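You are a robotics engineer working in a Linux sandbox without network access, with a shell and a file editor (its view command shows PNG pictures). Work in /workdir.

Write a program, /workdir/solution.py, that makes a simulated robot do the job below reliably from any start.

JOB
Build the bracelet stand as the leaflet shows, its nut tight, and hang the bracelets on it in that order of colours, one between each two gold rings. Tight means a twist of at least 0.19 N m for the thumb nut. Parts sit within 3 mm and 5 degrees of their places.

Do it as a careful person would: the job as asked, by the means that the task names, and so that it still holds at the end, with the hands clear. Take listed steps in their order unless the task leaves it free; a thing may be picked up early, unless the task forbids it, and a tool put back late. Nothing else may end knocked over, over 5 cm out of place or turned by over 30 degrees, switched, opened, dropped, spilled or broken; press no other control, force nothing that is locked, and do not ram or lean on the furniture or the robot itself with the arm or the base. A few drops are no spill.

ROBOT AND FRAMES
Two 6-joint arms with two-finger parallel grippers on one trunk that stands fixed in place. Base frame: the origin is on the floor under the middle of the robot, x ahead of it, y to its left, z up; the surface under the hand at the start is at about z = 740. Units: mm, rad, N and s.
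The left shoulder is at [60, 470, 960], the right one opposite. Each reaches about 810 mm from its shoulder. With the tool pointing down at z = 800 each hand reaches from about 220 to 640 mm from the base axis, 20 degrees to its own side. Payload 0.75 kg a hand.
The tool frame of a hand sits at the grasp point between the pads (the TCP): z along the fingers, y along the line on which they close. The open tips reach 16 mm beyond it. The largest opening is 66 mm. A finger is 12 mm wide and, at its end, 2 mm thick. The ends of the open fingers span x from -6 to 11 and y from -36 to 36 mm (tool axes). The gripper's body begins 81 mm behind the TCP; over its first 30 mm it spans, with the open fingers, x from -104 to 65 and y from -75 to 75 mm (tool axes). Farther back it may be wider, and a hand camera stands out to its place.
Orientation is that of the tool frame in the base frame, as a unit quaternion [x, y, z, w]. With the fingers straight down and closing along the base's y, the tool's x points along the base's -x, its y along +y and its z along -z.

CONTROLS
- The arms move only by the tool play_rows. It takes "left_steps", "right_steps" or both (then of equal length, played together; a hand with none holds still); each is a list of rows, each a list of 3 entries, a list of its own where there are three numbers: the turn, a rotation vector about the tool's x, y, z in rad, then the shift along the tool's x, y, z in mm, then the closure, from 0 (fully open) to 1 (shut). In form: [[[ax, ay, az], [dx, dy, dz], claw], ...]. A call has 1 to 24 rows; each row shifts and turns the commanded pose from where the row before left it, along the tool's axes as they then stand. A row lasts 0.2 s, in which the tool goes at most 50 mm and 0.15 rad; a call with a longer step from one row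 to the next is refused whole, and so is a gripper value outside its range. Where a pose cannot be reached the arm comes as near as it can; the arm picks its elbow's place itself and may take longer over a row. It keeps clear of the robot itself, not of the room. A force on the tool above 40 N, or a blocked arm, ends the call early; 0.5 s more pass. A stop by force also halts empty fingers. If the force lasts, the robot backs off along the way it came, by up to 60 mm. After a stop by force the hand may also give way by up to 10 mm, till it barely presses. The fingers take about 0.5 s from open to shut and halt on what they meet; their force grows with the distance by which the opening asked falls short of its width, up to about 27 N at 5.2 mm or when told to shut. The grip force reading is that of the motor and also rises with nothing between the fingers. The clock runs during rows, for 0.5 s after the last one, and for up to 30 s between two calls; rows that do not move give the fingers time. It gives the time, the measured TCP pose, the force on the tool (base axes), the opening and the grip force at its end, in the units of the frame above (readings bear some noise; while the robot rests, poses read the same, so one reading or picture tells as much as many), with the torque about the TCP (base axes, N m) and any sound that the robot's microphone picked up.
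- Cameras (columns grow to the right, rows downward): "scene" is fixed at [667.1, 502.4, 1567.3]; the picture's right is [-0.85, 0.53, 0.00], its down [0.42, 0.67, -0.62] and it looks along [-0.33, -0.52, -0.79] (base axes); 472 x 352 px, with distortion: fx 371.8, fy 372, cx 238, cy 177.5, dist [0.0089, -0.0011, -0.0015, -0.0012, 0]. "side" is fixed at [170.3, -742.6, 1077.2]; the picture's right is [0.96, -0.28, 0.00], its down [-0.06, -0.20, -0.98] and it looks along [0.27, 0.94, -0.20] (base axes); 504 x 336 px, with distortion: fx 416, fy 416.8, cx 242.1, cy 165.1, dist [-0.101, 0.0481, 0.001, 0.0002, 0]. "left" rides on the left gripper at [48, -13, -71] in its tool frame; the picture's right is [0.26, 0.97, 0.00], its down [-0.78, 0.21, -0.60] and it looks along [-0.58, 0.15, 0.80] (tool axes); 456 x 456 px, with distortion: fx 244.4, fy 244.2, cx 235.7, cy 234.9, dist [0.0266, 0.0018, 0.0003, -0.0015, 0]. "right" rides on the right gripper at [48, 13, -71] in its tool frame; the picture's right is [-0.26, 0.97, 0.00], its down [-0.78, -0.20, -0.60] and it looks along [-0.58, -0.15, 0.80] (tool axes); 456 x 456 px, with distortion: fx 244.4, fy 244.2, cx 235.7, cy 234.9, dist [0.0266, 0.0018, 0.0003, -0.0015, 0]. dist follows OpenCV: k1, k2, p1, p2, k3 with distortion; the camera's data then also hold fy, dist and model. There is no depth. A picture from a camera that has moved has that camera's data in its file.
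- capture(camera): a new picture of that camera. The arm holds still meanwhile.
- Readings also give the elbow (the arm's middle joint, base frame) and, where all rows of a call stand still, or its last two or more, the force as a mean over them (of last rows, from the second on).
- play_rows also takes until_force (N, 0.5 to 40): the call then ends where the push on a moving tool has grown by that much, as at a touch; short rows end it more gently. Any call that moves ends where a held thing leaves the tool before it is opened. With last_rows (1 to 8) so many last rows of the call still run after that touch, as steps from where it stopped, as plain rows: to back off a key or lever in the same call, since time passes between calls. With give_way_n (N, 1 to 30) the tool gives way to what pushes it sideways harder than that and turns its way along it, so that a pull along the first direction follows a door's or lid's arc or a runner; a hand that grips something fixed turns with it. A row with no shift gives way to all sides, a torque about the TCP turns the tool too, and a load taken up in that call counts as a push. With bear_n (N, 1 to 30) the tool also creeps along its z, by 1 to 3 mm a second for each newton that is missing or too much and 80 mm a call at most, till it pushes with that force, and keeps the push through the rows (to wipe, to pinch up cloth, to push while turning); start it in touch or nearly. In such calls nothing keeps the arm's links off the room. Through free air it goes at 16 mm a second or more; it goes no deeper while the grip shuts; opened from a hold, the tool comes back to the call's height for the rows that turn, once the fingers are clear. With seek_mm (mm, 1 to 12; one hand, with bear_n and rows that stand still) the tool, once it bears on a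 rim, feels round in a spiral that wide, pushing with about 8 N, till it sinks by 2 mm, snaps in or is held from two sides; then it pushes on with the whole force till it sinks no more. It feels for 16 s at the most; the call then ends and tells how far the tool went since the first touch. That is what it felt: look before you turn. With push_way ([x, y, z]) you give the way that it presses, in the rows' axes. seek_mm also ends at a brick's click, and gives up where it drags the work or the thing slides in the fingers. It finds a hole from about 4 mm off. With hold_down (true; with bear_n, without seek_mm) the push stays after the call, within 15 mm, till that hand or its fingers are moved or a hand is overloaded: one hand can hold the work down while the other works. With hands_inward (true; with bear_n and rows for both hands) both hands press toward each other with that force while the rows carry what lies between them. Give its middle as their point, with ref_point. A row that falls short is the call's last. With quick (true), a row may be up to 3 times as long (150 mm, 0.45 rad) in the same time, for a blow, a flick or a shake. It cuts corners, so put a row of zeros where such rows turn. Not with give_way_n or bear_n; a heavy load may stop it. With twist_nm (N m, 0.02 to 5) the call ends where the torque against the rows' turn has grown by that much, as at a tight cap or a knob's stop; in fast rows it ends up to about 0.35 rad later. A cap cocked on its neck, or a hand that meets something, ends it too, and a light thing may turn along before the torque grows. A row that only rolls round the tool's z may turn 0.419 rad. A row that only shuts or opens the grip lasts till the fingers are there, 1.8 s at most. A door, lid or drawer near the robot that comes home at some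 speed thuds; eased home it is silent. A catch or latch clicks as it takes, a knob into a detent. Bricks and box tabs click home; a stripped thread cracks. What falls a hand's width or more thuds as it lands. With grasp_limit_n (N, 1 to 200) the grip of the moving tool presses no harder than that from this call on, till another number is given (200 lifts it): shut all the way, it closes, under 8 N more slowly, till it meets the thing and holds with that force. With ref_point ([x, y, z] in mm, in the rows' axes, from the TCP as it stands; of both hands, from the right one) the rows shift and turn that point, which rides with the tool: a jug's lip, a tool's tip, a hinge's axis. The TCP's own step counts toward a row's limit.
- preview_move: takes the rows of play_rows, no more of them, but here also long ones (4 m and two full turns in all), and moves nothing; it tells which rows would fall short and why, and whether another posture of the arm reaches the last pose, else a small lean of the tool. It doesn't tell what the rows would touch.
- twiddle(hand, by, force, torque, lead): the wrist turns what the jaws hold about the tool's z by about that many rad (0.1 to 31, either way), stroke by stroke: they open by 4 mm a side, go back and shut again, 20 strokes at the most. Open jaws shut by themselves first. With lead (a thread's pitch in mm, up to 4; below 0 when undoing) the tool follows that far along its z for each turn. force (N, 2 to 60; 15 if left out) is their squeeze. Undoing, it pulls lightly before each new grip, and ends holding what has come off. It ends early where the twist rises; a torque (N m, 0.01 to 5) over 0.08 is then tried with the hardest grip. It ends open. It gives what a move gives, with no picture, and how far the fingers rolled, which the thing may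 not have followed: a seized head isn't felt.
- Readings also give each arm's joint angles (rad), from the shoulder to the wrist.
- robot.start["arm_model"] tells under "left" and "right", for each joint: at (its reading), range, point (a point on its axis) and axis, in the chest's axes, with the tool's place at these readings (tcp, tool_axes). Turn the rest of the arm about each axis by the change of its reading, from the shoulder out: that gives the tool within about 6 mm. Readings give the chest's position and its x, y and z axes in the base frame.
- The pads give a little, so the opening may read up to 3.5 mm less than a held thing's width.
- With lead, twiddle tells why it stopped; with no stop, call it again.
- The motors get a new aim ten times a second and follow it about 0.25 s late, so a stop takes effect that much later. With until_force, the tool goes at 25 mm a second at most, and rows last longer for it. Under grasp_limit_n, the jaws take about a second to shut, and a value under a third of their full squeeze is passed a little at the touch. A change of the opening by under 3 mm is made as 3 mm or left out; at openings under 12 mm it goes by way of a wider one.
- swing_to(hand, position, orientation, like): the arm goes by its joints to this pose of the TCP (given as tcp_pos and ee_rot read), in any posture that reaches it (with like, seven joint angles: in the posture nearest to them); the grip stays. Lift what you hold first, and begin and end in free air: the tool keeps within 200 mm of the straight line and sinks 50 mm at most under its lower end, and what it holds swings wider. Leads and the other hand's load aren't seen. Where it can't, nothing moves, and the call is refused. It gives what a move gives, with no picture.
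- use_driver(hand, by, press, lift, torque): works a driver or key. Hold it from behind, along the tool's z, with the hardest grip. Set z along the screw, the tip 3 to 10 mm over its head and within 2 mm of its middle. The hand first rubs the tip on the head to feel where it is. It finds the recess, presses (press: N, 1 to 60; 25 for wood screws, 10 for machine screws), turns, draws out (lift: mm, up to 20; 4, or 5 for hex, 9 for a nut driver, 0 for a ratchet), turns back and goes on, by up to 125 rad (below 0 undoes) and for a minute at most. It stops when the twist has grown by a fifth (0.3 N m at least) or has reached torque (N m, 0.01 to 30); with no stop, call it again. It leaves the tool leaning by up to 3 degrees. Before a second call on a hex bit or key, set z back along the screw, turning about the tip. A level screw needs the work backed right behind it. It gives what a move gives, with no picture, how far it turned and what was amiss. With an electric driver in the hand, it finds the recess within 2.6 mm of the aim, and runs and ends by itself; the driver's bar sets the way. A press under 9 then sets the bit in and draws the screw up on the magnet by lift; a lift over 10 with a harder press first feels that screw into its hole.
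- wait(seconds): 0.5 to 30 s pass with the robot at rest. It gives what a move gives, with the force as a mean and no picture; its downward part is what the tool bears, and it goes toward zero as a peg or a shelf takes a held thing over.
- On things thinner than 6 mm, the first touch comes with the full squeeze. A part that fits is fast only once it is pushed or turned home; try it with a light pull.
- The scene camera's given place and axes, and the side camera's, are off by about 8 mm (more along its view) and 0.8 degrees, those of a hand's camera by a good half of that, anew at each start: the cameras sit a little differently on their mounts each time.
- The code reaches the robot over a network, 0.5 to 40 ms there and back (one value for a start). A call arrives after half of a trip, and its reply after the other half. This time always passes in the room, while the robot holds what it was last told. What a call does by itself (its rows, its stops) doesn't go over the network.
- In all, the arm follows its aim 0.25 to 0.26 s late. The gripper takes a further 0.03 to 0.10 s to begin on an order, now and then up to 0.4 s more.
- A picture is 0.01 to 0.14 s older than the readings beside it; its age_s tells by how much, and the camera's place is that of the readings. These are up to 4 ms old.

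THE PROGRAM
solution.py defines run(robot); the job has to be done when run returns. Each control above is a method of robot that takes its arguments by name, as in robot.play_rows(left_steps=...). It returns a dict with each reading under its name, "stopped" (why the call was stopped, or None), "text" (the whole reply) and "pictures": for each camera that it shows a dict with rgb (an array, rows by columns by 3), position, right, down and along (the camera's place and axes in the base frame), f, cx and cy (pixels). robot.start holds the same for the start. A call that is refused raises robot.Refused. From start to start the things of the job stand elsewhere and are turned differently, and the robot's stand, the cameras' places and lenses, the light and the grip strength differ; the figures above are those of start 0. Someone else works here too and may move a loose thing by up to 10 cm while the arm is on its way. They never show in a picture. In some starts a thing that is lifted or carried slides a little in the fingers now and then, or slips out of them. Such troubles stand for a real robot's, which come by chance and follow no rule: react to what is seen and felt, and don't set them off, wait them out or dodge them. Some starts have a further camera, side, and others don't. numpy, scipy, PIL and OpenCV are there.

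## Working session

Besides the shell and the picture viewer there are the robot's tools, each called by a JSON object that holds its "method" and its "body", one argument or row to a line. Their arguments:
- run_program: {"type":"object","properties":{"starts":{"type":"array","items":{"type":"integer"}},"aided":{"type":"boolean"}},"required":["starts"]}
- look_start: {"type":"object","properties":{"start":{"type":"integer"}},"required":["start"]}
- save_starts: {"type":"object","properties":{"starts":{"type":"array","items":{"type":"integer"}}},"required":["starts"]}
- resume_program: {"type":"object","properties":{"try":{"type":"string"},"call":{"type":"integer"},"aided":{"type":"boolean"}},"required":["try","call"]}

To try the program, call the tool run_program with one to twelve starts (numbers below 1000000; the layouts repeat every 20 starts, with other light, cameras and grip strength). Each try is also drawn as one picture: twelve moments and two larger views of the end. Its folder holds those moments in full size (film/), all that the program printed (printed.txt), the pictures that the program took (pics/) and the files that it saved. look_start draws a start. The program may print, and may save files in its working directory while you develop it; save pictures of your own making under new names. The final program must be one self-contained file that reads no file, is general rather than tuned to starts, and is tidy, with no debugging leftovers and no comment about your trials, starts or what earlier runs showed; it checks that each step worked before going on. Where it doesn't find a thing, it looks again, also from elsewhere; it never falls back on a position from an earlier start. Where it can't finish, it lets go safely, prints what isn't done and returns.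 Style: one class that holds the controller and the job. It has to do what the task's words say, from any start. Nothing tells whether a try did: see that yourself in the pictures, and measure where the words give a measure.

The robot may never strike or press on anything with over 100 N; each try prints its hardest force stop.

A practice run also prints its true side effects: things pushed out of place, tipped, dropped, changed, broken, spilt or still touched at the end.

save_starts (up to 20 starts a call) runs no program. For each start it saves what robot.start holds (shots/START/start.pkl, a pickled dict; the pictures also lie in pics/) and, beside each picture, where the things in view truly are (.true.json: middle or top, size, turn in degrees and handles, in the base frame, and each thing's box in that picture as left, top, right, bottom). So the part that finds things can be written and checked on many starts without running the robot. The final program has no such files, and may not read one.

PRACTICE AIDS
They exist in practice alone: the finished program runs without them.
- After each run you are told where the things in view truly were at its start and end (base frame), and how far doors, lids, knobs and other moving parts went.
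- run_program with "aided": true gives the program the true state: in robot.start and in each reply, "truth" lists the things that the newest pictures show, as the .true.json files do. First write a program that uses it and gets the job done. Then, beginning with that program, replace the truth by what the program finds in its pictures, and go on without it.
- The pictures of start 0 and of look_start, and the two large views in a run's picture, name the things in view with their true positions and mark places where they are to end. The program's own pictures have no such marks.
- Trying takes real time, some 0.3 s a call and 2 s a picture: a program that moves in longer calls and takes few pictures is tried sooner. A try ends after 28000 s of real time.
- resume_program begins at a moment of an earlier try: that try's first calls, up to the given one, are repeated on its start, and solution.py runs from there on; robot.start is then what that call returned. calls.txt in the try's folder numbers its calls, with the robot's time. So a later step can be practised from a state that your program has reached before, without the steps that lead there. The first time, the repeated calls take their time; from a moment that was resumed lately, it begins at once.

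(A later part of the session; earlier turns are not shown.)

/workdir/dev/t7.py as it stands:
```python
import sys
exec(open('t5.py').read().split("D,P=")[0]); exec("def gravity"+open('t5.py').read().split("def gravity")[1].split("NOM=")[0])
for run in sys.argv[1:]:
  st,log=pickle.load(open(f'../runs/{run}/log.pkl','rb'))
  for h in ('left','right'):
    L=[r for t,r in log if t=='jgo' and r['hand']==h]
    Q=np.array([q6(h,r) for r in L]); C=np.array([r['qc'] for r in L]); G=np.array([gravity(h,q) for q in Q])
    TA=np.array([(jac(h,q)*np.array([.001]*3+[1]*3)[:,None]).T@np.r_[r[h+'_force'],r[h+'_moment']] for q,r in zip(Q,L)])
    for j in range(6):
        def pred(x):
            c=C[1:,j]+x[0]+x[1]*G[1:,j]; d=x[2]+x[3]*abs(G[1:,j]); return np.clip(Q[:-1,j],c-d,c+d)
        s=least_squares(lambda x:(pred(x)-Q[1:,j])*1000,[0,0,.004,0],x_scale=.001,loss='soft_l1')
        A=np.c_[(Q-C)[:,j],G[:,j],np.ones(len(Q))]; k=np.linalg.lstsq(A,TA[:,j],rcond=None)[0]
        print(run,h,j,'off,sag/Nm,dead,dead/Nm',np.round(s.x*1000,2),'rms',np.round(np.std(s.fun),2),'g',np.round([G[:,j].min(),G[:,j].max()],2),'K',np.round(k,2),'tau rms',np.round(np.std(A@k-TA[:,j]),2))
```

{"method": "run_program", "body": {
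  "starts": [3,6],
  "aided": true
}}

```text
start 3: the program ran to its end; ended at 351 s after 210 calls; force stops 0; side effects: none; picture: runs/008_start3/film.png
truly, at the start (base frame, mm): square post middle [538.0, -175.0, 846.0], turned -90.0 degrees; square sleeve middle [521.0, 312.0, 760.0], turned 178.0 degrees; velvet bar middle [330.0, 35.0, 780.0], turned -90.0 degrees; bead bracelet middle [427.0, 230.0, 792.0], turned -172.0 degrees; bead bracelet middle [427.0, -210.0, 792.0], turned -172.0 degrees; bead bracelet middle [427.0, -110.0, 792.0], turned -172.0 degrees; bead bracelet middle [427.0, 280.0, 792.0], turned -172.0 degrees; bead bracelet middle [427.0, 180.0, 792.0], turned -172.0 degrees; bead bracelet middle [427.0, -160.0, 792.0], turned -172.0 degrees; thumb nut middle [535.0, 260.0, 760.0], turned 90.0 degrees; bracelet board middle [435.0, 35.0, 761.0], turned -90.0 degrees; marble foot middle [495.0, 35.0, 765.0], turned -90.0 degrees; bracelet stand leaflet middle [712.0, -48.0, 873.0], turned -84.0 degrees
truly, at the end (base frame, mm): square post middle [538.0, -175.0, 846.0], turned -90.0 degrees; square sleeve middle [521.0, 312.0, 760.0], turned 178.0 degrees; velvet bar middle [330.0, 35.0, 780.0], turned -90.0 degrees; bead bracelet middle [427.0, 230.0, 792.0], turned -172.0 degrees; bead bracelet middle [427.0, -210.0, 792.0], turned -172.0 degrees; bead bracelet middle [427.0, -110.0, 792.0], turned -172.0 degrees; bead bracelet middle [427.0, 280.0, 792.0], turned -172.0 degrees; bead bracelet middle [427.0, 180.0, 792.0], turned -172.0 degrees; bead bracelet middle [427.0, -160.0, 792.0], turned -172.0 degrees; thumb nut middle [535.0, 260.0, 760.0], turned 90.0 degrees

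start 6: the program ran to its end; ended at 352 s after 210 calls; force stops 0; side effects: none; picture: runs/008_start6/film.png
truly, at the start (base frame, mm): square post middle [538.0, -125.0, 846.0], turned -90.0 degrees; square sleeve middle [586.0, -31.0, 755.0], turned -93.0 degrees; velvet bar middle [330.0, 85.0, 780.0], turned -90.0 degrees; bead bracelet middle [427.0, 280.0, 792.0], turned 179.0 degrees; bead bracelet middle [427.0, -160.0, 792.0], turned 179.0 degrees; bead bracelet middle [427.0, -60.0, 792.0], turned 179.0 degrees; bead bracelet middle [427.0, 330.0, 792.0], turned 179.0 degrees; bead bracelet middle [427.0, 230.0, 792.0], turned 179.0 degrees; bead bracelet middle [427.0, -110.0, 792.0], turned 179.0 degrees; thumb nut middle [535.0, 310.0, 760.0], turned 90.0 degrees; bracelet board middle [435.0, 85.0, 761.0], turned -90.0 degrees; marble foot middle [495.0, 85.0, 765.0], turned -90.0 degrees; bracelet stand leaflet middle [719.0, 97.0, 873.0], turned -90.0 degrees
truly, at the end (base frame, mm): square post middle [538.0, -125.0, 846.0], turned -90.0 degrees; square sleeve middle [586.0, -31.0, 755.0], turned -93.0 degrees; velvet bar middle [330.0, 85.0, 780.0], turned -90.0 degrees; bead bracelet middle [427.0, 280.0, 792.0], turned 179.0 degrees; bead bracelet middle [427.0, -160.0, 792.0], turned 179.0 degrees; bead bracelet middle [427.0, -60.0, 792.0], turned 179.0 degrees; bead bracelet middle [427.0, 330.0, 792.0], turned 179.0 degrees; bead bracelet middle [427.0, 230.0, 792.0], turned 179.0 degrees; bead bracelet middle [427.0, -110.0, 792.0], turned 179.0 degrees; thumb nut middle [535.0, 310.0, 760.0], turned 90.0 degrees; oil vial middle [445.0, -595.0, 774.0], turned -90.0 degrees
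```

```bash
cd /workdir/dev; python3 t7.py 008_start3 008_start6
```

```text
008_start3 left 0 off,sag/Nm,dead,dead/Nm [ 1.46 -0.    2.53  0.  ] rms 3.5 g [0. 0.] K [12.91  0.   -0.01] tau rms 0.31
008_start3 left 1 off,sag/Nm,dead,dead/Nm [-10.88   2.38   2.8    1.46] rms 1.48 g [2.83 8.31] K [60.32 -0.06  0.4 ] tau rms 0.53
008_start3 left 2 off,sag/Nm,dead,dead/Nm [-20.56   5.05   0.64   1.62] rms 3.92 g [3.53 4.19] K [86.02  0.05 -0.16] tau rms 0.78
008_start3 left 3 off,sag/Nm,dead,dead/Nm [  3.86 122.7    0.07  15.44] rms 6.41 g [-0.22 -0.05] K [ 3.71 -0.04  0.03] tau rms 0.11
008_start3 left 4 off,sag/Nm,dead,dead/Nm [-2.82 16.32  4.4  -3.5 ] rms 4.22 g [0.1  0.45] K [18.26  0.19 -0.2 ] tau rms 0.53
008_start3 left 5 off,sag/Nm,dead,dead/Nm [   5.49  218.24    3.46 -233.6 ] rms 9.04 g [-0.01  0.01] K [ 0.04 -5.02 -0.01] tau rms 0.03
008_start3 right 0 off,sag/Nm,dead,dead/Nm [-1.07  0.5   1.93  0.  ] rms 3.17 g [0. 0.] K [ 3.87  0.   -0.01] tau rms 0.48
008_start3 right 1 off,sag/Nm,dead,dead/Nm [-9.45  2.29  3.31  1.29] rms 2.01 g [2.88 9.43] K [50.12 -0.06  0.35] tau rms 0.55
008_start3 right 2 off,sag/Nm,dead,dead/Nm [-30.83   7.73  -2.67   2.57] rms 3.64 g [3.67 4.2 ] K [124.29  -0.9    3.59] tau rms 0.69
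008_start3 right 3 off,sag/Nm,dead,dead/Nm [ 3.07 -3.12  1.89  3.93] rms 4.81 g [0.09 0.6 ] K [ 0.76  0.05 -0.02] tau rms 0.17
008_start3 right 4 off,sag/Nm,dead,dead/Nm [ 0.4   6.59  4.77 -4.85] rms 3.53 g [-0.25  0.47] K [29.98 -0.29 -0.1 ] tau rms 0.76
008_start3 right 5 off,sag/Nm,dead,dead/Nm [  -3.28   21.77    4.16 -736.51] rms 5.65 g [-0.01  0.01] K [ 0.4  -0.74  0.  ] tau rms 0.04
008_start6 left 0 off,sag/Nm,dead,dead/Nm [1.04 0.   2.84 0.  ] rms 3.15 g [0. 0.] K [ 7.18  0.   -0.03] tau rms 0.32
008_start6 left 1 off,sag/Nm,dead,dead/Nm [-7.23  1.96  2.67  1.46] rms 1.81 g [2.87 8.32] K [53.81 -0.03  0.22] tau rms 0.51
008_start6 left 2 off,sag/Nm,dead,dead/Nm [ 4.33 -1.07 -9.56  3.78] rms 3.06 g [3.53 4.19] K [110.28   0.29  -1.14] tau rms 0.74
008_start6 left 3 off,sag/Nm,dead,dead/Nm [  5.09 126.63  -0.2   17.22] rms 4.65 g [-0.21 -0.05] K [ 0.99 -0.03 -0.01] tau rms 0.09
008_start6 left 4 off,sag/Nm,dead,dead/Nm [1.11 2.78 3.13 1.11] rms 3.54 g [0.09 0.45] K [32.54  0.24 -0.23] tau rms 0.51
008_start6 left 5 off,sag/Nm,dead,dead/Nm [   4.99  578.41    4.66 -128.68] rms 8.08 g [-0.01  0.01] K [ 0.6  -4.62 -0.01] tau rms 0.04
008_start6 right 0 off,sag/Nm,dead,dead/Nm [-0.42  0.    2.58  0.  ] rms 3.67 g [0. 0.] K [5.61 0.   0.07] tau rms 0.51
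008_start6 right 1 off,sag/Nm,dead,dead/Nm [-8.37  2.14  2.78  1.34] rms 1.76 g [2.88 9.43] K [50.52 -0.06  0.32] tau rms 0.6
008_start6 right 2 off,sag/Nm,dead,dead/Nm [-35.69   8.94 -12.05   4.83] rms 3.58 g [3.68 4.2 ] K [131.01  -1.07   4.34] tau rms 0.76
008_start6 right 3 off,sag/Nm,dead,dead/Nm [ 6.66 -6.51  2.67 -0.21] rms 4.57 g [0.09 0.6 ] K [ 7.61 -0.01 -0.02] tau rms 0.18
008_start6 right 4 off,sag/Nm,dead,dead/Nm [-1.03  4.17  2.46  3.99] rms 3.52 g [-0.24  0.47] K [27.49 -0.05 -0.11] tau rms 0.76
008_start6 right 5 off,sag/Nm,dead,dead/Nm [  -3.7  -107.71    1.86   -0.15] rms 5.38 g [-0.01  0.01] K [ 0.47 -2.65  0.  ] tau rms 0.03
```

```bash
cd /workdir; ls; ls dev runs; cat dev/kin.py dev/xlib.py dev/x2.py dev/e3.py
```

```text
all_true.txt
dev
pics
runs
shots
solution.py
start0
v
dev:
ba.pkl
e1.py
e2.py
e3.py
fit0.py
kin.py
mont.py
t1.py
t2.py
t3.py
t4.py
t5.py
t6.py
t7.py
vis0.py
x2.py
xlib.py

runs:
002_start1
003_start3
004_start3
004_start6
005_start3
006_start3
007_start3
008_start3
008_start6
import numpy as np
from scipy.spatial.transform import Rotation as Rot
def Rz(a): c,s=np.cos(a),np.sin(a); return np.array([[c,-s,0],[s,c,0],[0,0,1.]])
def Ry(a): c,s=np.cos(a),np.sin(a); return np.array([[c,0,s],[0,1.,0],[-s,0,c]])
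SH={'left':np.array([60,470,960.]),'right':np.array([60,-470,960.])}
SG={'left':np.array([-1,1,1,-1,1,-1.]),'right':np.ones(6)}
LT=199.8
QLO=np.array([-3.054,-1.815,0.035,-3.054,-1.8326,-3.054]); QHI=np.array([3.054,1.2217,3.106,3.054,2.199,3.054])
def q6(h,r): return np.array(r[h+'_joint angles'])[[0,1,3,4,5,6]]*SG[h]
def fk(h,q,full=False):
    R0=Rz(q[0]); R1=R0@Ry(q[1]); R2=R1@Ry(q[2]); R3=R2@Rz(q[3]); R4=R3@Ry(q[4]); R5=R4@Rz(q[5])
    e=SH[h]+R1@[60,0,300.]; w=e+R2[:,2]*300; p=w+R5[:,2]*LT
    if full:
        ax=np.array([[0,0,1.],R0[:,1],R0[:,1],R2[:,2],R3[:,1],R5[:,2]]); pt=np.array([SH[h],SH[h],e,w,w,w])
        return p,R5,ax,pt
    return p,R5
def jac(h,q):
    p,R,ax,pt=fk(h,q,True)
    return np.vstack([np.cross(ax,p-pt).T,ax.T])
def ik(h,p,R,near=None,maxr=603):
    w=np.array(p)-R[:,2]*LT-SH[h]; r=np.hypot(w[0],w[1]); d=np.hypot(r,w[2]); L1=np.hypot(60,300)
    if d>maxr: return None
    q0=np.arctan2(w[1],w[0]); a=np.arctan2(r,w[2]); b=np.arccos((L1**2+d*d-300**2)/(2*L1*d)); c=np.arccos((300**2+d*d-L1**2)/(2*300*d))
    q1=a-b-np.arctan2(60,300); q2=a+c-q1
    M=(Rz(q0)@Ry(q1+q2)).T@R
    q4=np.arccos(np.clip(M[2,2],-1,1)); q3=np.arctan2(M[1,2],M[0,2]); q5=np.arctan2(M[2,1],-M[2,0])
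    wrap=lambda x:(x+np.pi)%(2*np.pi)-np.pi
    s=[np.array([q0,q1,q2,q3,q4,q5]),np.array([q0,q1,q2,wrap(q3+np.pi),-q4,wrap(q5+np.pi)])]
    if near is not None: s.sort(key=lambda q:np.abs(q-near).sum())
    q=s[0]
    if np.any(q<QLO) or np.any(q>QHI): return None
    return q
import numpy as np, pickle, time
from scipy.spatial.transform import Rotation as Rot
def rotv(v): return Rot.from_rotvec(v).as_matrix()
def logr(R): return Rot.from_matrix(R).as_rotvec()
DOWN=np.diag([-1.,1.,-1.])
def ori(yaw=0,pitch=0,roll=0):
    """degrees; pitch leans the fingers forward (along yaw), roll about tool z"""
    return rotv([0,0,np.radians(yaw)])@rotv([0,-np.radians(pitch),0])@DOWN@rotv([0,0,np.radians(roll)])
class X:
    def __init__(s,robot):
        s.r=robot; s.last=robot.start; s.log=[]
        s.cmd={h:s.pose(h) for h in ('left','right')}
        s.grip={'left':0.,'right':0.}
        s.n=0
    def pose(s,h): return np.array(s.last[h+'_tcp_pos'],float),Rot.from_quat(s.last[h+'_ee_rot']).as_matrix()
    def rec(s,r,tag=''):
        if 'left_tcp_pos' in r: s.last=r
        s.log.append((tag,r)); return r
    def rows(s,h,p,R,step=30,astep=0.12,hold=0,frm=None):
        p0,R0=frm or s.cmd[h]; p=np.array(p,float)
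        w=logr(R0.T@R); n=int(max(1,np.ceil(np.linalg.norm(p-p0)/step),np.ceil(np.linalg.norm(w)/astep)))
        rows=[]
        for i in range(n):
            Ri=R0@rotv(w*i/n)
            rows.append([(w/n).tolist(),(Ri.T@(p-p0)/n).tolist(),s.grip[h]])
        rows+=[[[0,0,0],[0,0,0],s.grip[h]]]*hold
        return rows
    def go(s,h,p,R,step=30,astep=0.12,hold=0,**kw):
        rows=s.rows(h,p,R,step,astep,hold)
        for i in range(0,len(rows),24):
            r=s.rec(s.r.play_rows(**{h+'_steps':rows[i:i+24]},**kw),'go')
            if r['stopped']: print('STOPPED',r['stopped']); break
        s.cmd[h]=(np.array(p,float),R)
        pm,Rm=s.pose(h)
        print(h,'go',np.round(p,1),'err',np.round(pm-p,1),np.round(np.degrees(logr(Rm@R.T)),2),'F',r[h+'_force'],'t',r['clock'])
        return r
    def cap(s,c,tag=''):
        r=s.rec(s.r.capture(camera=c),'cap '+c+' '+tag); return r
    def save(s,name='log.pkl'):
        pickle.dump((s.r.start,s.log),open(name,'wb'))
CAM={'left':(np.array([48,-13,-71.]),np.array([[0.26,0.97,0],[-0.78,0.21,-0.6],[-0.58,0.15,0.8]]).T),
     'right':(np.array([48,13,-71.]),np.array([[-0.26,0.97,0],[-0.78,-0.2,-0.6],[-0.58,-0.15,0.8]]).T)}
def hull():
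    P=[]
    for z in (16,0,-20,-40,-60):
        for y in (-1,0,1):
            for x in (-8,12): P.append([x,y*(36+(16-z)*0.3),z])
    for z in (-81,-111,-150):
        for x in np.linspace(-104,65,7):
            for y in np.linspace(-75,75,6): P.append([x,y,z])
    for z in (-180,-200,-230):
        for x in (-40,0,40):
            for y in (-40,0,40): P.append([x,y,z])
    P.append([60,0,-60]);
    return np.array(P,float)
HULL=hull()
def clear(h,q,B,lx):
    p,R=fk(h,q); P=HULL@R.T+p
    if P[:,2].min()<845: return False
    post=B+[103,-210]
    if np.any((np.hypot(*(P[:,:2]-post).T)<45)&(P[:,2]<965)): return False
    if np.any((P[:,2]<1030)&(P[:,0]>lx+(P[:,2]-740)*0.42-25)): return False
    if np.any(P[:,0]<170): return False
    return True
class X2(X):
    def __init__(s,robot):
        super().__init__(robot)
        s.qc={h:ik(h,*s.cmd[h],q6(h,s.last)) for h in s.cmd}
    def jrows(s,h,q,step=35,astep=0.12):
        q0=s.qc[h]; n=1
        while True:
            T=[fk(h,q0+(q-q0)*i/n) for i in range(n+1)]
            rows=[[logr(a[1].T@b[1]).tolist(),(a[1].T@(b[0]-a[0])).tolist(),s.grip[h]] for a,b in zip(T,T[1:])]
            if max(max(np.linalg.norm(r[0])/astep,np.linalg.norm(r[1])/step) for r in rows)<=1 and np.abs(q-q0).max()/n<0.2:
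                p,R=s.cmd[h]; rows=[]
                for pb,Rb in T[1:]:
                    w=np.round(logr(R.T@Rb),4); d=np.round(R.T@(pb-p),1); p=p+R@d; R=R@rotv(w); rows.append([w.tolist(),d.tolist(),s.grip[h]])
                s.cmd[h]=(p,R); return rows
            n+=1
    def jgo(s,h,q,hold=0,step=35,astep=0.12,quiet=False,**kw):
        rows=s.jrows(h,q,step,astep)+[[[0,0,0],[0,0,0],s.grip[h]]]*hold
        for i in range(0,len(rows),24):
            r=s.r.play_rows(**{h+'_steps':rows[i:i+24]},**kw)
            if r['stopped']: print('STOPPED',r['stopped']); break
        r['hand']=h; r['qc']=q.copy(); r['q_from']=s.qc[h].copy(); s.rec(r,'jgo')
        s.qc[h]=q.copy()
        pm,Rm=s.pose(h)
        if not quiet: print(h,np.round(s.cmd[h][0]),'dq',np.round((q6(h,r)-q)*1000),'err',np.round(pm-s.cmd[h][0],1),'F',r[h+'_force'],'t',r['clock'])
        return r
def run(robot):
    x=X2(robot); rng=np.random.default_rng(1)
    x.jgo('right',ik('right',[300,-330,1100],ori(0,10),x.qc['right']),quiet=True)
    x.jgo('left',ik('left',[300,330,1100],ori(0,10),x.qc['left']),quiet=True)
    for h,poses in (('left',[([440,60,900],ori(-40,30)),([400,250,900],ori(0,10)),([480,40,940],ori(-30,55)),([300,330,1100],ori(0,10))]),('right',[([420,-40,900],ori(40,35)),([380,-200,920],ori(0,10)),([470,0,980],ori(0,75)),([300,-330,1100],ori(0,10))])):
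        for p,R in poses:
            q0=ik(h,p,R,x.qc[h])
            x.jgo(h,q0,hold=2,quiet=True)
            for i in range(25):
                x.jgo(h,q0+rng.normal(size=6)*[.012,.02,.015,.02,.02,.02],hold=2,quiet=True,step=rng.choice([3,35]))
    x.save()
```

```bash
cd /workdir; cat dev/vis0.py dev/fit0.py; cat dev/t4.py; cat dev/t5.py
```

```text
import numpy as np, cv2, pickle
from scipy.spatial.transform import Rotation as Rot
from scipy import ndimage as ndi
from kin import *
def T_(R=np.eye(3),p=(0,0,0)):
    T=np.eye(4); T[:3,:3]=R; T[:3,3]=p; return T
def inv(T): return T_(T[:3,:3].T,-T[:3,:3].T@T[:3,3])
def ex(v): return T_(Rot.from_rotvec(v[3:]).as_matrix(),v[:3])
def lg(T): return np.r_[T[:3,3],Rot.from_matrix(T[:3,:3]).as_rotvec()]
def ap(T,P): return np.asarray(P)@T[:3,:3].T+T[:3,3]
def camT(p):
    R=np.array([p['right'],p['down'],p['along']]).T; U,_,V=np.linalg.svd(R); return T_(U@V,p['position'])
def proj(p,Pc):
    z=np.maximum(Pc[...,2],1e-3); x=Pc[...,0]/z; y=Pc[...,1]/z; k1,k2,p1,p2,k3=p['dist']; r=np.minimum(x*x+y*y,4)
    s=1+r*(k1+r*(k2+r*k3))
    return np.stack([p['f']*(x*s+2*p1*x*y+p2*(r+2*x*x))+p['cx'],p['fy']*(y*s+p1*(r+2*y*y)+2*p2*x*y)+p['cy']],-1)
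def ray(p,uv):
    K=np.array([[p['f'],0,p['cx']],[0,p['fy'],p['cy']],[0,0,1]])
    n=cv2.undistortPoints(np.array(uv,float).reshape(-1,1,2),K,np.array(p['dist'],float)).reshape(-1,2)
    return np.c_[n,np.ones(len(n))]
def load(run):
    st,log=pickle.load(open(f'/workdir/runs/{run}/log.pkl','rb')); last=st; out=[]; lastq={}
    for t,r in log:
        if 'left_tcp_pos' in r: last=r
        if t.startswith('cap'):
            h=t.split()[1]; p=dict(r['pictures'][h]); p['h']=h; p['read']=last; p['truth']=r.get('truth'); p['tag']=t
            if h in SH: p['tool']=T_(Rot.from_quat(last[h+'_ee_rot']).as_matrix(),last[h+'_tcp_pos']); p['open']=last[h+'_gripper_width']
            out.append(p)
    return st,out
def grid(img,box,k,out=None,step=10):
    x0,y0,x1,y1=box; im=cv2.resize(img[y0:y1,x0:x1],None,fx=k,fy=k,interpolation=cv2.INTER_CUBIC).copy()
    for x in range(-(-x0//step)*step,x1,step):
        u=int((x-x0+.5)*k); cv2.line(im,(u,0),(u,8),(0,255,255),1); 
        if x%(2*step)==0: cv2.putText(im,str(x),(u-10,20),0,.35,(0,255,255),1)
        for y in range(-(-y0//step)*step,y1,step): im[min(int((y-y0+.5)*k),im.shape[0]-1),min(u,im.shape[1]-1)]=(0,255,255)
    for y in range(-(-y0//step)*step,y1,step):
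        v=int((y-y0+.5)*k); cv2.line(im,(0,v),(8,v),(0,255,255),1)
        if y%(2*step)==0: cv2.putText(im,str(y),(10,v+4),0,.35,(0,255,255),1)
    if out: cv2.imwrite(out,im[...,::-1])
    return im
from vis0 import *
# development fitter: parametric model, bundle adjustment of dimensions
def seg(a,b,step=6):
    a,b=np.array(a,float),np.array(b,float); return ('seg',a,b)
def rect(cx,cy,hx,hy,z):
    c=[(cx-hx,cy-hy,z),(cx+hx,cy-hy,z),(cx+hx,cy+hy,z),(cx-hx,cy+hy,z)]
    return [seg(c[i],c[(i+1)%4]) for i in range(4)]
def boxedges(cx,cy,hx,hy,z0,z1,bottom=True):
    return rect(cx,cy,hx,hy,z1)+(rect(cx,cy,hx,hy,z0) if bottom else [])+[seg((cx+a*hx,cy+b*hy,z0),(cx+a*hx,cy+b*hy,z1)) for a in(-1,1) for b in (-1,1)]
D0=dict(mx=137.5,my=287.5,fh=9.5,rx=-8,rhx=46,rhy=66,shx=38,shy=6,px=103,ph=21,pz=774,hubx=20,huby=15,hh=6.5,bx=-105,br=17,bz=780,
        p1=885,p2=925,pt=6,fx=60,fhx=50,fhy=80,fz=778,rz=782,pw=9,hz=800,py=-210)
def model(d):
    E=[];S=[];G=[]
    def add(g,e): E.extend(e); G.extend([g]*len(e))
    def box(g,cx,cy,hx,hy,z0,z1,bottom=True): add(g,boxedges(cx,cy,hx,hy,z0,z1,bottom)); S.append(((cx-hx,cy-hy,z0),(cx+hx,cy+hy,z1)))
    add('mat',rect(0,0,d['mx'],d['my'],752)); S.append(((-140,-290,740),(140,290,752)))
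    box('foot',d['fx'],0,d['fhx'],d['fhy'],752,d['fz'],False); add('hole',rect(d['fx'],0,d['fh'],d['fh'],d['fz']))
    for s in (-1,1):
        box('rack',d['rx'],195*s,d['rhx'],d['rhy'],752,d['rz'],False)
        for k in (-1,0,1): add('slot',rect(d['rx'],195*s+50*k,d['shx'],d['shy'],d['rz']))
    box('holder',d['px'],d['py'],d['ph'],d['ph'],752,d['pz'],False)
    box('post',d['px'],d['py'],d['pw'],d['pw'],d['pz'],d['p1'],False)
    box('tenon',d['px'],d['py'],d['pt'],d['pt'],d['p1'],d['p2'],False)
    box('hub',d['bx'],0,d['hubx'],d['huby'],760,d['hz'],False); add('hubhole',rect(d['bx'],0,d['hh'],d['hh'],d['hz']))
    S.append(((d['bx']-15,-130,763),(d['bx']+15,130,796)))
    return E,np.array(S,float),G
def blocked(c,P,S,eps=0.3):
    d=(P-c)[:,None,:]; d=np.where(abs(d)<1e-9,1e-9,d)
    a=(S[None,:,0]+eps-c)/d; b=(S[None,:,1]-eps-c)/d
    t0=np.minimum(a,b).max(-1); t1=np.maximum(a,b).min(-1)
    return ((t0<t1)&(t0<1)&(t1>0)).any(1)
def beads():
    a=np.linspace(0,2*np.pi,36,endpoint=False)
    return np.vstack([np.c_[-8+32.5*np.cos(a),np.full(36,s*195+50*k),792+32.5*np.sin(a)] for s in (-1,1) for k in (-1,0,1)])
BE=beads()
def beadblock(c,P):
    d=P-c; L=np.linalg.norm(d,axis=1); d=d/L[:,None]; v=BE-c; t=d@v.T; r2=(v*v).sum(1)[None]-t*t
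    return ((r2<6.5**2)&(t<L[:,None])&(t>0)).any(1)
def fmask(p):
    m=np.zeros((456,456),np.uint8)
    if p['h'] not in SH: return np.zeros(p['rgb'].shape[:2],np.uint8)
    if p['open']>60: polys=[[(0,165),(170,155),(170,195),(20,456),(0,456)],[(330,195),(456,270),(456,456),(365,456),(310,225)]]
    else: polys=[[(0,300),(90,215),(255,175),(456,270),(456,456),(0,456)]]
    for q in polys:
        q=np.array(q)
        if p['h']=='right': q=np.c_[490-q[:,0],q[:,1]-10]; q[q[:,0]<40,0]=0; q[q[:,1]>440,1]=456
        cv2.fillPoly(m,[q.astype(np.int32)],1)
    return cv2.dilate(m,np.ones((15,15),np.uint8))
def samples(p,T,E,S,spacing=7):
    """returns edge index, fraction"""
    Ti=inv(T); I=[];F=[]
    A=np.array([e[1] for e in E]);Bb=np.array([e[2] for e in E])
    for i in range(len(E)):
        L=np.linalg.norm(A[i]-Bb[i]); z=max(60,np.linalg.norm((A[i]+Bb[i])/2-T[:3,3])); n=max(1,int(L*p['f']/z/spacing))
        I+= [i]*n; F+=list((np.arange(n)+1)/(n+1))
    I=np.array(I);F=np.array(F); P=A[I]+(Bb[I]-A[I])*F[:,None]
    Pc=ap(Ti,P); uv=proj(p,Pc); H,W=p['rgb'].shape[:2]
    ok=(Pc[:,2]>20)&(uv[:,0]>4)&(uv[:,0]<W-5)&(uv[:,1]>4)&(uv[:,1]<H-5)
    I,F,P,uv=I[ok],F[ok],P[ok],uv[ok]
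    ok=~blocked(T[:3,3],P,S)&~beadblock(T[:3,3],P)&(p['mask'][uv[:,1].astype(int),uv[:,0].astype(int)]==0)
    return I[ok],F[ok]
def pts(E,I,F):
    A=np.array([e[1] for e in E])[I];B=np.array([e[2] for e in E])[I]; t=B-A
    return A+t*F[:,None],t/np.linalg.norm(t,axis=1)[:,None]
def geom(p,T,P,t):
    Ti=inv(T); Pc=ap(Ti,P); uv=proj(p,Pc); d=proj(p,ap(Ti,P+t*.1))-uv; d/=np.linalg.norm(d,axis=1)[:,None]+1e-12
    n=np.c_[-d[:,1],d[:,0]]
    g=np.c_[n*p['f']/Pc[:,2:],-(n*Pc[:,:2]).sum(1)*p['f']/Pc[:,2]**2]
    return uv,d,n,-np.c_[g,np.cross(Pc,g)]
def profile(img,uv,d,n,R,half=2,st=.5):
    s=np.arange(-R,R+st/2,st); acc=0
    for k in range(-half,half+1):
        q=(uv+d*k*1.2)[:,None,:]+n[:,None,:]*s[None,:,None]
        acc=acc+cv2.remap(img,q[...,0].astype(np.float32),q[...,1].astype(np.float32),cv2.INTER_LINEAR,borderMode=cv2.BORDER_REPLICATE)
    return s,acc/(2*half+1)
def prep(p):
    p['mask']=fmask(p); x=p['rgb'].astype(np.float32)/255; p['lin']=x**2.2; p['log']=np.log(x+.06)
def coarse(p,T,E,S,sig,R=25,rng=np.random.default_rng(0)):
    I,F=samples(p,T,E,S); P,t=pts(E,I,F); uv,d,n,J=geom(p,T,P,t)
    s,pr=profile(p['log'],uv,d,n,R,st=1.)
    g=np.linalg.norm(ndi.gaussian_filter1d(pr,.8,axis=1,order=1),axis=2); g=g/(g+.08)
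    mu=np.zeros(6); C=np.diag(np.array(sig)**2); sg=np.array(sig)
    for sm in (3,2,1.5,1,.7,.5,.3):
        G=ndi.gaussian_filter1d(g,sm,axis=1); G=G-G.mean(1,keepdims=True)
        X=rng.multivariate_normal(mu,C,1500); o=np.clip(np.rint(X@J.T+R).astype(int),0,2*R)
        sc=G[np.arange(len(uv))[None],o].sum(1)-.15*((X/sg)**2).sum(1)
        b=X[np.argsort(-sc)[:60]]; mu=b[:15].mean(0); C=np.cov(b.T)*1.2
    return T@ex(mu)
def measure(p,T,E,S,R=3,spacing=5):
    I,F=samples(p,T,E,S,spacing); P,t=pts(E,I,F); uv,d,n,J=geom(p,T,P,t)
    s,pr=profile(p['lin'],uv,d,n,R+2,half=1,st=.25)
    g=np.linalg.norm(ndi.gaussian_filter1d(pr,2,axis=1,order=1),axis=2)*4
    lev=np.linalg.norm(pr.mean(1),axis=1)+.02
    pk=(g[:,1:-1]>=g[:,:-2])&(g[:,1:-1]>g[:,2:])
    sc=np.where(pk,g[:,1:-1]**.5*np.exp(-.5*(s[1:-1]/(R*.6))**2)*(abs(s[1:-1])<=R),0); k=sc.argmax(1)+1; r=np.arange(len(k))
    a,b,c=g[r,k-1],g[r,k],g[r,k+1]; off=s[k]+.25*.5*(a-c)/(a-2*b+c-1e-12)
    con=b/lev; ok=(sc.max(1)>0)&(con>.08)
    return dict(I=I[ok],F=F[ok],m=(uv+n*off[:,None])[ok],n=n[ok],w=np.minimum(1,con[ok]/.25))
def refine(p,T,T0,E,S,sig):
    for R,c in ((4,1.5),(3,1.),(2,.6),(2,.5)):
        M=measure(p,T,E,S,R); P,t=pts(E,M['I'],M['F'])
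        for it in range(4):
            uv,d,n,J=geom(p,T,P,t); r=((M['m']-uv)*n).sum(1); w=M['w']/(1+(r/c)**2)/.6**2
            H=J.T@(J*w[:,None]); L=np.diag(1/np.array(sig)**2)
            T=T@ex(np.linalg.solve(H+L,J.T@(w*r)-L@lg(inv(T0)@T)))
    M['r']=r; M['H']=H
    return T,M
def draw(p,T,E,S,M=None,k=1):
    im=cv2.resize(p['rgb'],None,fx=k,fy=k,interpolation=cv2.INTER_CUBIC); I,F=samples(p,T,E,S,3); P,t=pts(E,I,F)
    for u in (proj(p,ap(inv(T),P))+.5)*k-.5: cv2.circle(im,(int(round(u[0])),int(round(u[1]))),0 if k==1 else 1,(0,255,0),-1)
    return im
def sheet(ims,cols,out='/workdir/v/a.png'):
    while len(ims)%cols: ims.append(ims[0]*0)
    cv2.imwrite(out,np.vstack([np.hstack(ims[i:i+cols]) for i in range(0,len(ims),cols)])[...,::-1])
SIG=[5,5,5,.04,.04,.04]
from fit0 import *
import fit0,sys
D=dict(mx=138,my=288,fh=9.3,rx=-8,rhx=46.5,rhy=69.5,shx=38.5,shy=5.5,px=103,ph=25,pz=774,hubx=20,huby=17,hh=6.5,bx=-105,br=19,bz=780,
        p1=885,p2=925,pt=6,fhx=50,fhy=80,fz=778,rz=782,pw=9,hz=800,py=-210,r0=24,dr=33,rw=1.5,cy=70,cw=6,cx1=26,cz=778,cx0=19.5,ry=195,sd=50,sr=3,p3=939,mz=752)
def model(d,c):
    E=[];S=[];G=[]
    def add(g,e): E.extend(e); G.extend([g]*len(e))
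    def box(g,cx,cy,hx,hy,z0,z1,bottom=True): add(g,boxedges(cx,cy,hx,hy,z0,z1,bottom)); S.append(((cx-hx,cy-hy,z0),(cx+hx,cy+hy,z1)))
    add('mat',rect(0,0,d['mx'],d['my'],d['mz'])); S.append(((-140,-290,740),(140,290,751.5)))
    box('foot',60,0,d['fhx'],d['fhy'],752,d['fz'],False); add('hole',rect(60,0,d['fh'],d['fh'],d['fz']))
    for s in (-1,1):
        box('rack',d['rx'],d['ry']*s,d['rhx'],d['rhy'],752,d['rz'],False)
        for k in (-1,0,1): add('slot',rect(d['rx'],d['ry']*s+d['sd']*k,d['shx'],d['shy'],d['rz']))
    box('holder',d['px'],d['py'],d['ph'],d['ph'],752,d['pz'],False)
    box('post',d['px'],d['py'],d['pw'],d['pw'],d['pz'],d['p1'],False)
    box('tenon',d['px'],d['py'],d['pt'],d['pt'],d['p1'],d['p2'],False)
    box('hub',d['bx'],0,d['hubx'],d['huby'],760,d['hz'],False); add('hubhole',rect(d['bx'],0,d['hh'],d['hh'],d['hz']))
    for a in np.radians([15,30,45,60,75]): S.append(((d['bx']-d['br']*np.cos(a),-125,780-d['br']*np.sin(a)),(d['bx']+d['br']*np.cos(a),125,780+d['br']*np.sin(a))))
    v=np.array([c[0]-d['bx'],c[2]-d['bz']]); a0=np.arctan2(v[1],v[0]); da=np.arccos(d['br']/np.linalg.norm(v))
    cp=lambda a,y,r=d['br']:(d['bx']+r*np.cos(a),y,d['bz']+r*np.sin(a))
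    for s in(-1,1):
        for t in (-1,1):
            add('sil',[seg(cp(a0+t*da,s*18),cp(a0+t*da,s*120))])
            box('cradle',d['bx']+t*(d['cx1']+d['cx0'])/2,s*d['cy'],(d['cx1']-d['cx0'])/2,d['cw'],752,d['cz'],False)
            for k in range(3):
                y=s*(d['r0']+k*d['dr'])+t*d['rw']; A=a0+np.linspace(-.8,.8,9)*da
                add('ring',[seg(cp(a,y,d['br']+.3),cp(b,y,d['br']+.3)) for a,b in zip(A,A[1:])])
    v=np.array([c[0]-d['px'],c[1]-d['py']]); v/=np.linalg.norm(v); n=np.array([-v[1],v[0]])*d['sr']
    for t in (-1,1): add('stud',[seg((d['px']+t*n[0],d['py']+t*n[1],d['p2']),(d['px']+t*n[0],d['py']+t*n[1],d['p3']))])
    return E,np.array(S,float),G
if __name__=='__main__':
    P=[]
    for run,b in (('004_start3',(435,35)),('004_start6',(435,85))):
        st,Q=load(run)
        for p in Q:
            prep(p); p['run']=run; p['B']=T_(p=[*b,0]); p['T0']=T0=inv(p['B'])@camT(p); E,S,G=model(D,T0[:3,3])
            try:
                T=coarse(p,T0,E,S,[7,7,7,.04,.04,.04]); E,S,G=model(D,T[:3,3]); T=coarse(p,T,E,S,np.array(SIG)/3,10); E,S,G=model(D,T[:3,3]); p['T'],M=refine(p,T,T0,E,S,[7,7,7,.04,.04,.04])
            except Exception as e: print(e); continue
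            p['q']=np.mean(abs(M['r'])<.5)*len(M['r'])/len(samples(p,T,E,S,5)[0]); p['n']=len(M['r']); P.append(p)
    print(np.round(sorted(p['q'] for p in P),2))
    keys=[k for k in D if k not in('p3',)]; D1=dict(D)
    for it in range(6):
        H=np.diag([1/(.02 if k in('fz','ry') else 3)**2 for k in keys]); b=-H@np.array([D[k]-D1[k] for k in keys]); res={}
        for p in P:
            if p['q']<.4 or p['n']<100: continue
            c=p['T'][:3,3]; E,S,G=model(D,c); p['T'],M=refine(p,p['T'],p['T0'],E,S,[7,7,7,.04,.04,.04]); p['H']=M['H']
            if it<3: M=measure(p,p['T'],E,S,4)
            Pp,t=pts(E,M['I'],M['F']); uv,d,n,J=geom(p,p['T'],Pp,t); r=((M['m']-uv)*n).sum(1); w=M['w']/(1+(r/(1.5 if it<3 else .5))**2)/.6**2
            for g,x in zip(np.array(G)[M['I']],r): res.setdefault(g,[]).append(x)
            Jd=[]
            for k in keys:
                E2,_,_=model({**D,k:D[k]+.01},c); Jd.append(((proj(p,ap(inv(p['T']),pts(E2,M['I'],M['F'])[0]))-uv)*n).sum(1)/.01)
            Jd=np.array(Jd).T; A=J.T@(J*w[:,None])+np.diag(1/np.array(SIG)**2); C=J.T@(Jd*w[:,None])
            H+=Jd.T@(Jd*w[:,None])-C.T@np.linalg.solve(A,C); b+=Jd.T@(w*r)-C.T@np.linalg.solve(A,J.T@(w*r))
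        dx=np.linalg.solve(H,b)
        for k,x in zip(keys,dx): D[k]+=x*1.3
    print({k:(round(float(D[k]),2),round(float(s),2)) for k,s in zip(keys,np.sqrt(np.diag(np.linalg.inv(H))))})
    print({str(g):(len(x),round(float(np.median(np.abs(x))),2)) for g,x in res.items()})
    pickle.dump((D,[{k:v for k,v in p.items() if k not in('lin','log','mask')} for p in P]),open('ba.pkl','wb'))
from fit0 import *
from scipy.optimize import least_squares
np.set_printoptions(linewidth=200,suppress=True)
D,P=pickle.load(open('ba.pkl','rb'))
def gravity(h,q):
    p,R,ax,pt=fk(h,q,True); e,w=pt[2],pt[3]
    ms=[(0.8,SH[h]+(e-SH[h])*.7,1),(0.75,e+(w-e)*.55,2),(0.95,w+R@[-12,0,75.],5)]
    return np.array([sum(np.dot(ax[j],np.cross(c-pt[j],[0,0,-9.81*m])) for m,c,k in ms if k>=j) for j in range(6)])/1000
NOM={h:T_(Rot.from_matrix(np.array([[s*.256,-.776,-.576],[.9666,s*.2055,s*.153],[0,-.596,.803]])).as_matrix(),[47.8,-13.2*s,-70.8]) for h,s in(('left',1),('right',-1))}
for run in ('004_start3','004_start6'):
  for h in('left','right'):
    Q=[p for p in P if p['run']==run and p['h']==h and p['q']>.42 and p['n']>100]
    for p in Q:
        Tt=camT(p)@inv(NOM[h]); p['qq']=ik(h,p['read'][h+'_tcp_pos'],Tt[:3,:3],q6(h,p['read']),606); p['g']=gravity(h,p['qq']); p['Tw']=p['B']@p['T']
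        p['dir']=np.sign(p['read']['qc']-p['read']['q_from'])
        C=np.linalg.inv(p['H']+np.diag(1/np.array([20,20,20,.1,.1,.1])**2))*4+np.diag(np.array([.3,.3,.3,.001,.001,.001])**2); p['L']=np.linalg.cholesky(np.linalg.inv(C)).T
    def pred(x,p,mode):
        dq=x[:6].copy()
        if mode>=1: dq+=x[12:18]*p['g']
        if mode>=2: dq+=x[18:24]*np.tanh(p['g']/.05)
        if mode>=3: dq+=x[24:30]*p['dir']
        pp,R=fk(h,p['qq']+dq); return T_(R,pp)@ex(x[6:12])@NOM[h]
    for mode in (0,1,2,3):
        sg=np.r_[[.05]*6,4,4,4,.02,.02,.02,[.05]*18]
        f=lambda x:np.r_[np.concatenate([p['L']@lg(inv(p['Tw'])@pred(x,p,mode)) for p in Q]),x/sg]
        s=least_squares(f,np.zeros(30),loss='soft_l1',x_scale=sg); x=s.x
        r=np.array([lg(inv(pred(x,p,mode)@inv(NOM[h]))@p['Tw']@inv(NOM[h])) for p in Q])*[1,1,1,57.3,57.3,57.3]
        print(run,h,len(Q),'mode',mode,'cost',round(s.cost),'mad',np.round(np.median(abs(r),0)*1.5,2),'off',np.round(x[:6]*57.3,1),'X',np.round(x[6:9],1),np.round(x[9:12]*57.3,1),'c',np.round(x[12:18]*57.3,2),'b',np.round(x[18:24]*57.3,2),'d',np.round(x[24:]*57.3,2))
```

View /workdir/start0/pics/000_scene.png

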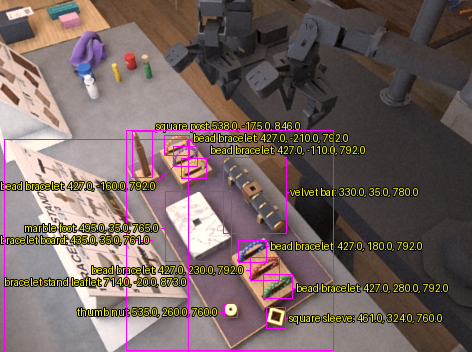

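```bash
cd /workdir; ls runs/004_start3 runs/004_start3/pics | head -30; cat dev/mont.py; python3 dev/mont.py 'runs/004_start3/pics/*left.png' 0 12 4 400
```

```text
runs/004_start3:
calls.txt
film
film.png
log.pkl
pics
printed.txt
solution.py

runs/004_start3/pics:
000_left.json
000_left.png
000_right.json
000_right.png
000_scene.json
000_scene.png
000_side.json
000_side.png
005_left.json
005_left.png
007_left.json
007_left.png
009_left.json
009_left.png
012_left.json
012_left.png
014_left.json
014_left.png
016_left.json
016_left.png
import sys,glob
from PIL import Image, ImageDraw
def mont(fs,out,cols=4,size=456,rot=0):
    rows=(len(fs)+cols-1)//cols
    M=Image.new('RGB',(size*cols,size*rows))
    for i,f in enumerate(fs):
        im=Image.open(f).convert('RGB').rotate(rot); k=size/max(im.size); im=im.resize((int(im.size[0]*k),int(im.size[1]*k)),Image.LANCZOS)
        ImageDraw.Draw(im).text((3,3),f.split('/')[-1],fill=(255,255,0))
        M.paste(im,((i%cols)*size,(i//cols)*size))
    M.save(out)
if __name__=='__main__':
    fs=[f for f in sorted(glob.glob(sys.argv[1])) if '000_' not in f]
    a,b=int(sys.argv[2]),int(sys.argv[3])
    mont(fs[a:b],'/workdir/v/a.png',int(sys.argv[4]) if len(sys.argv)>4 else 4,int(sys.argv[5]) if len(sys.argv)>5 else 456)
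```

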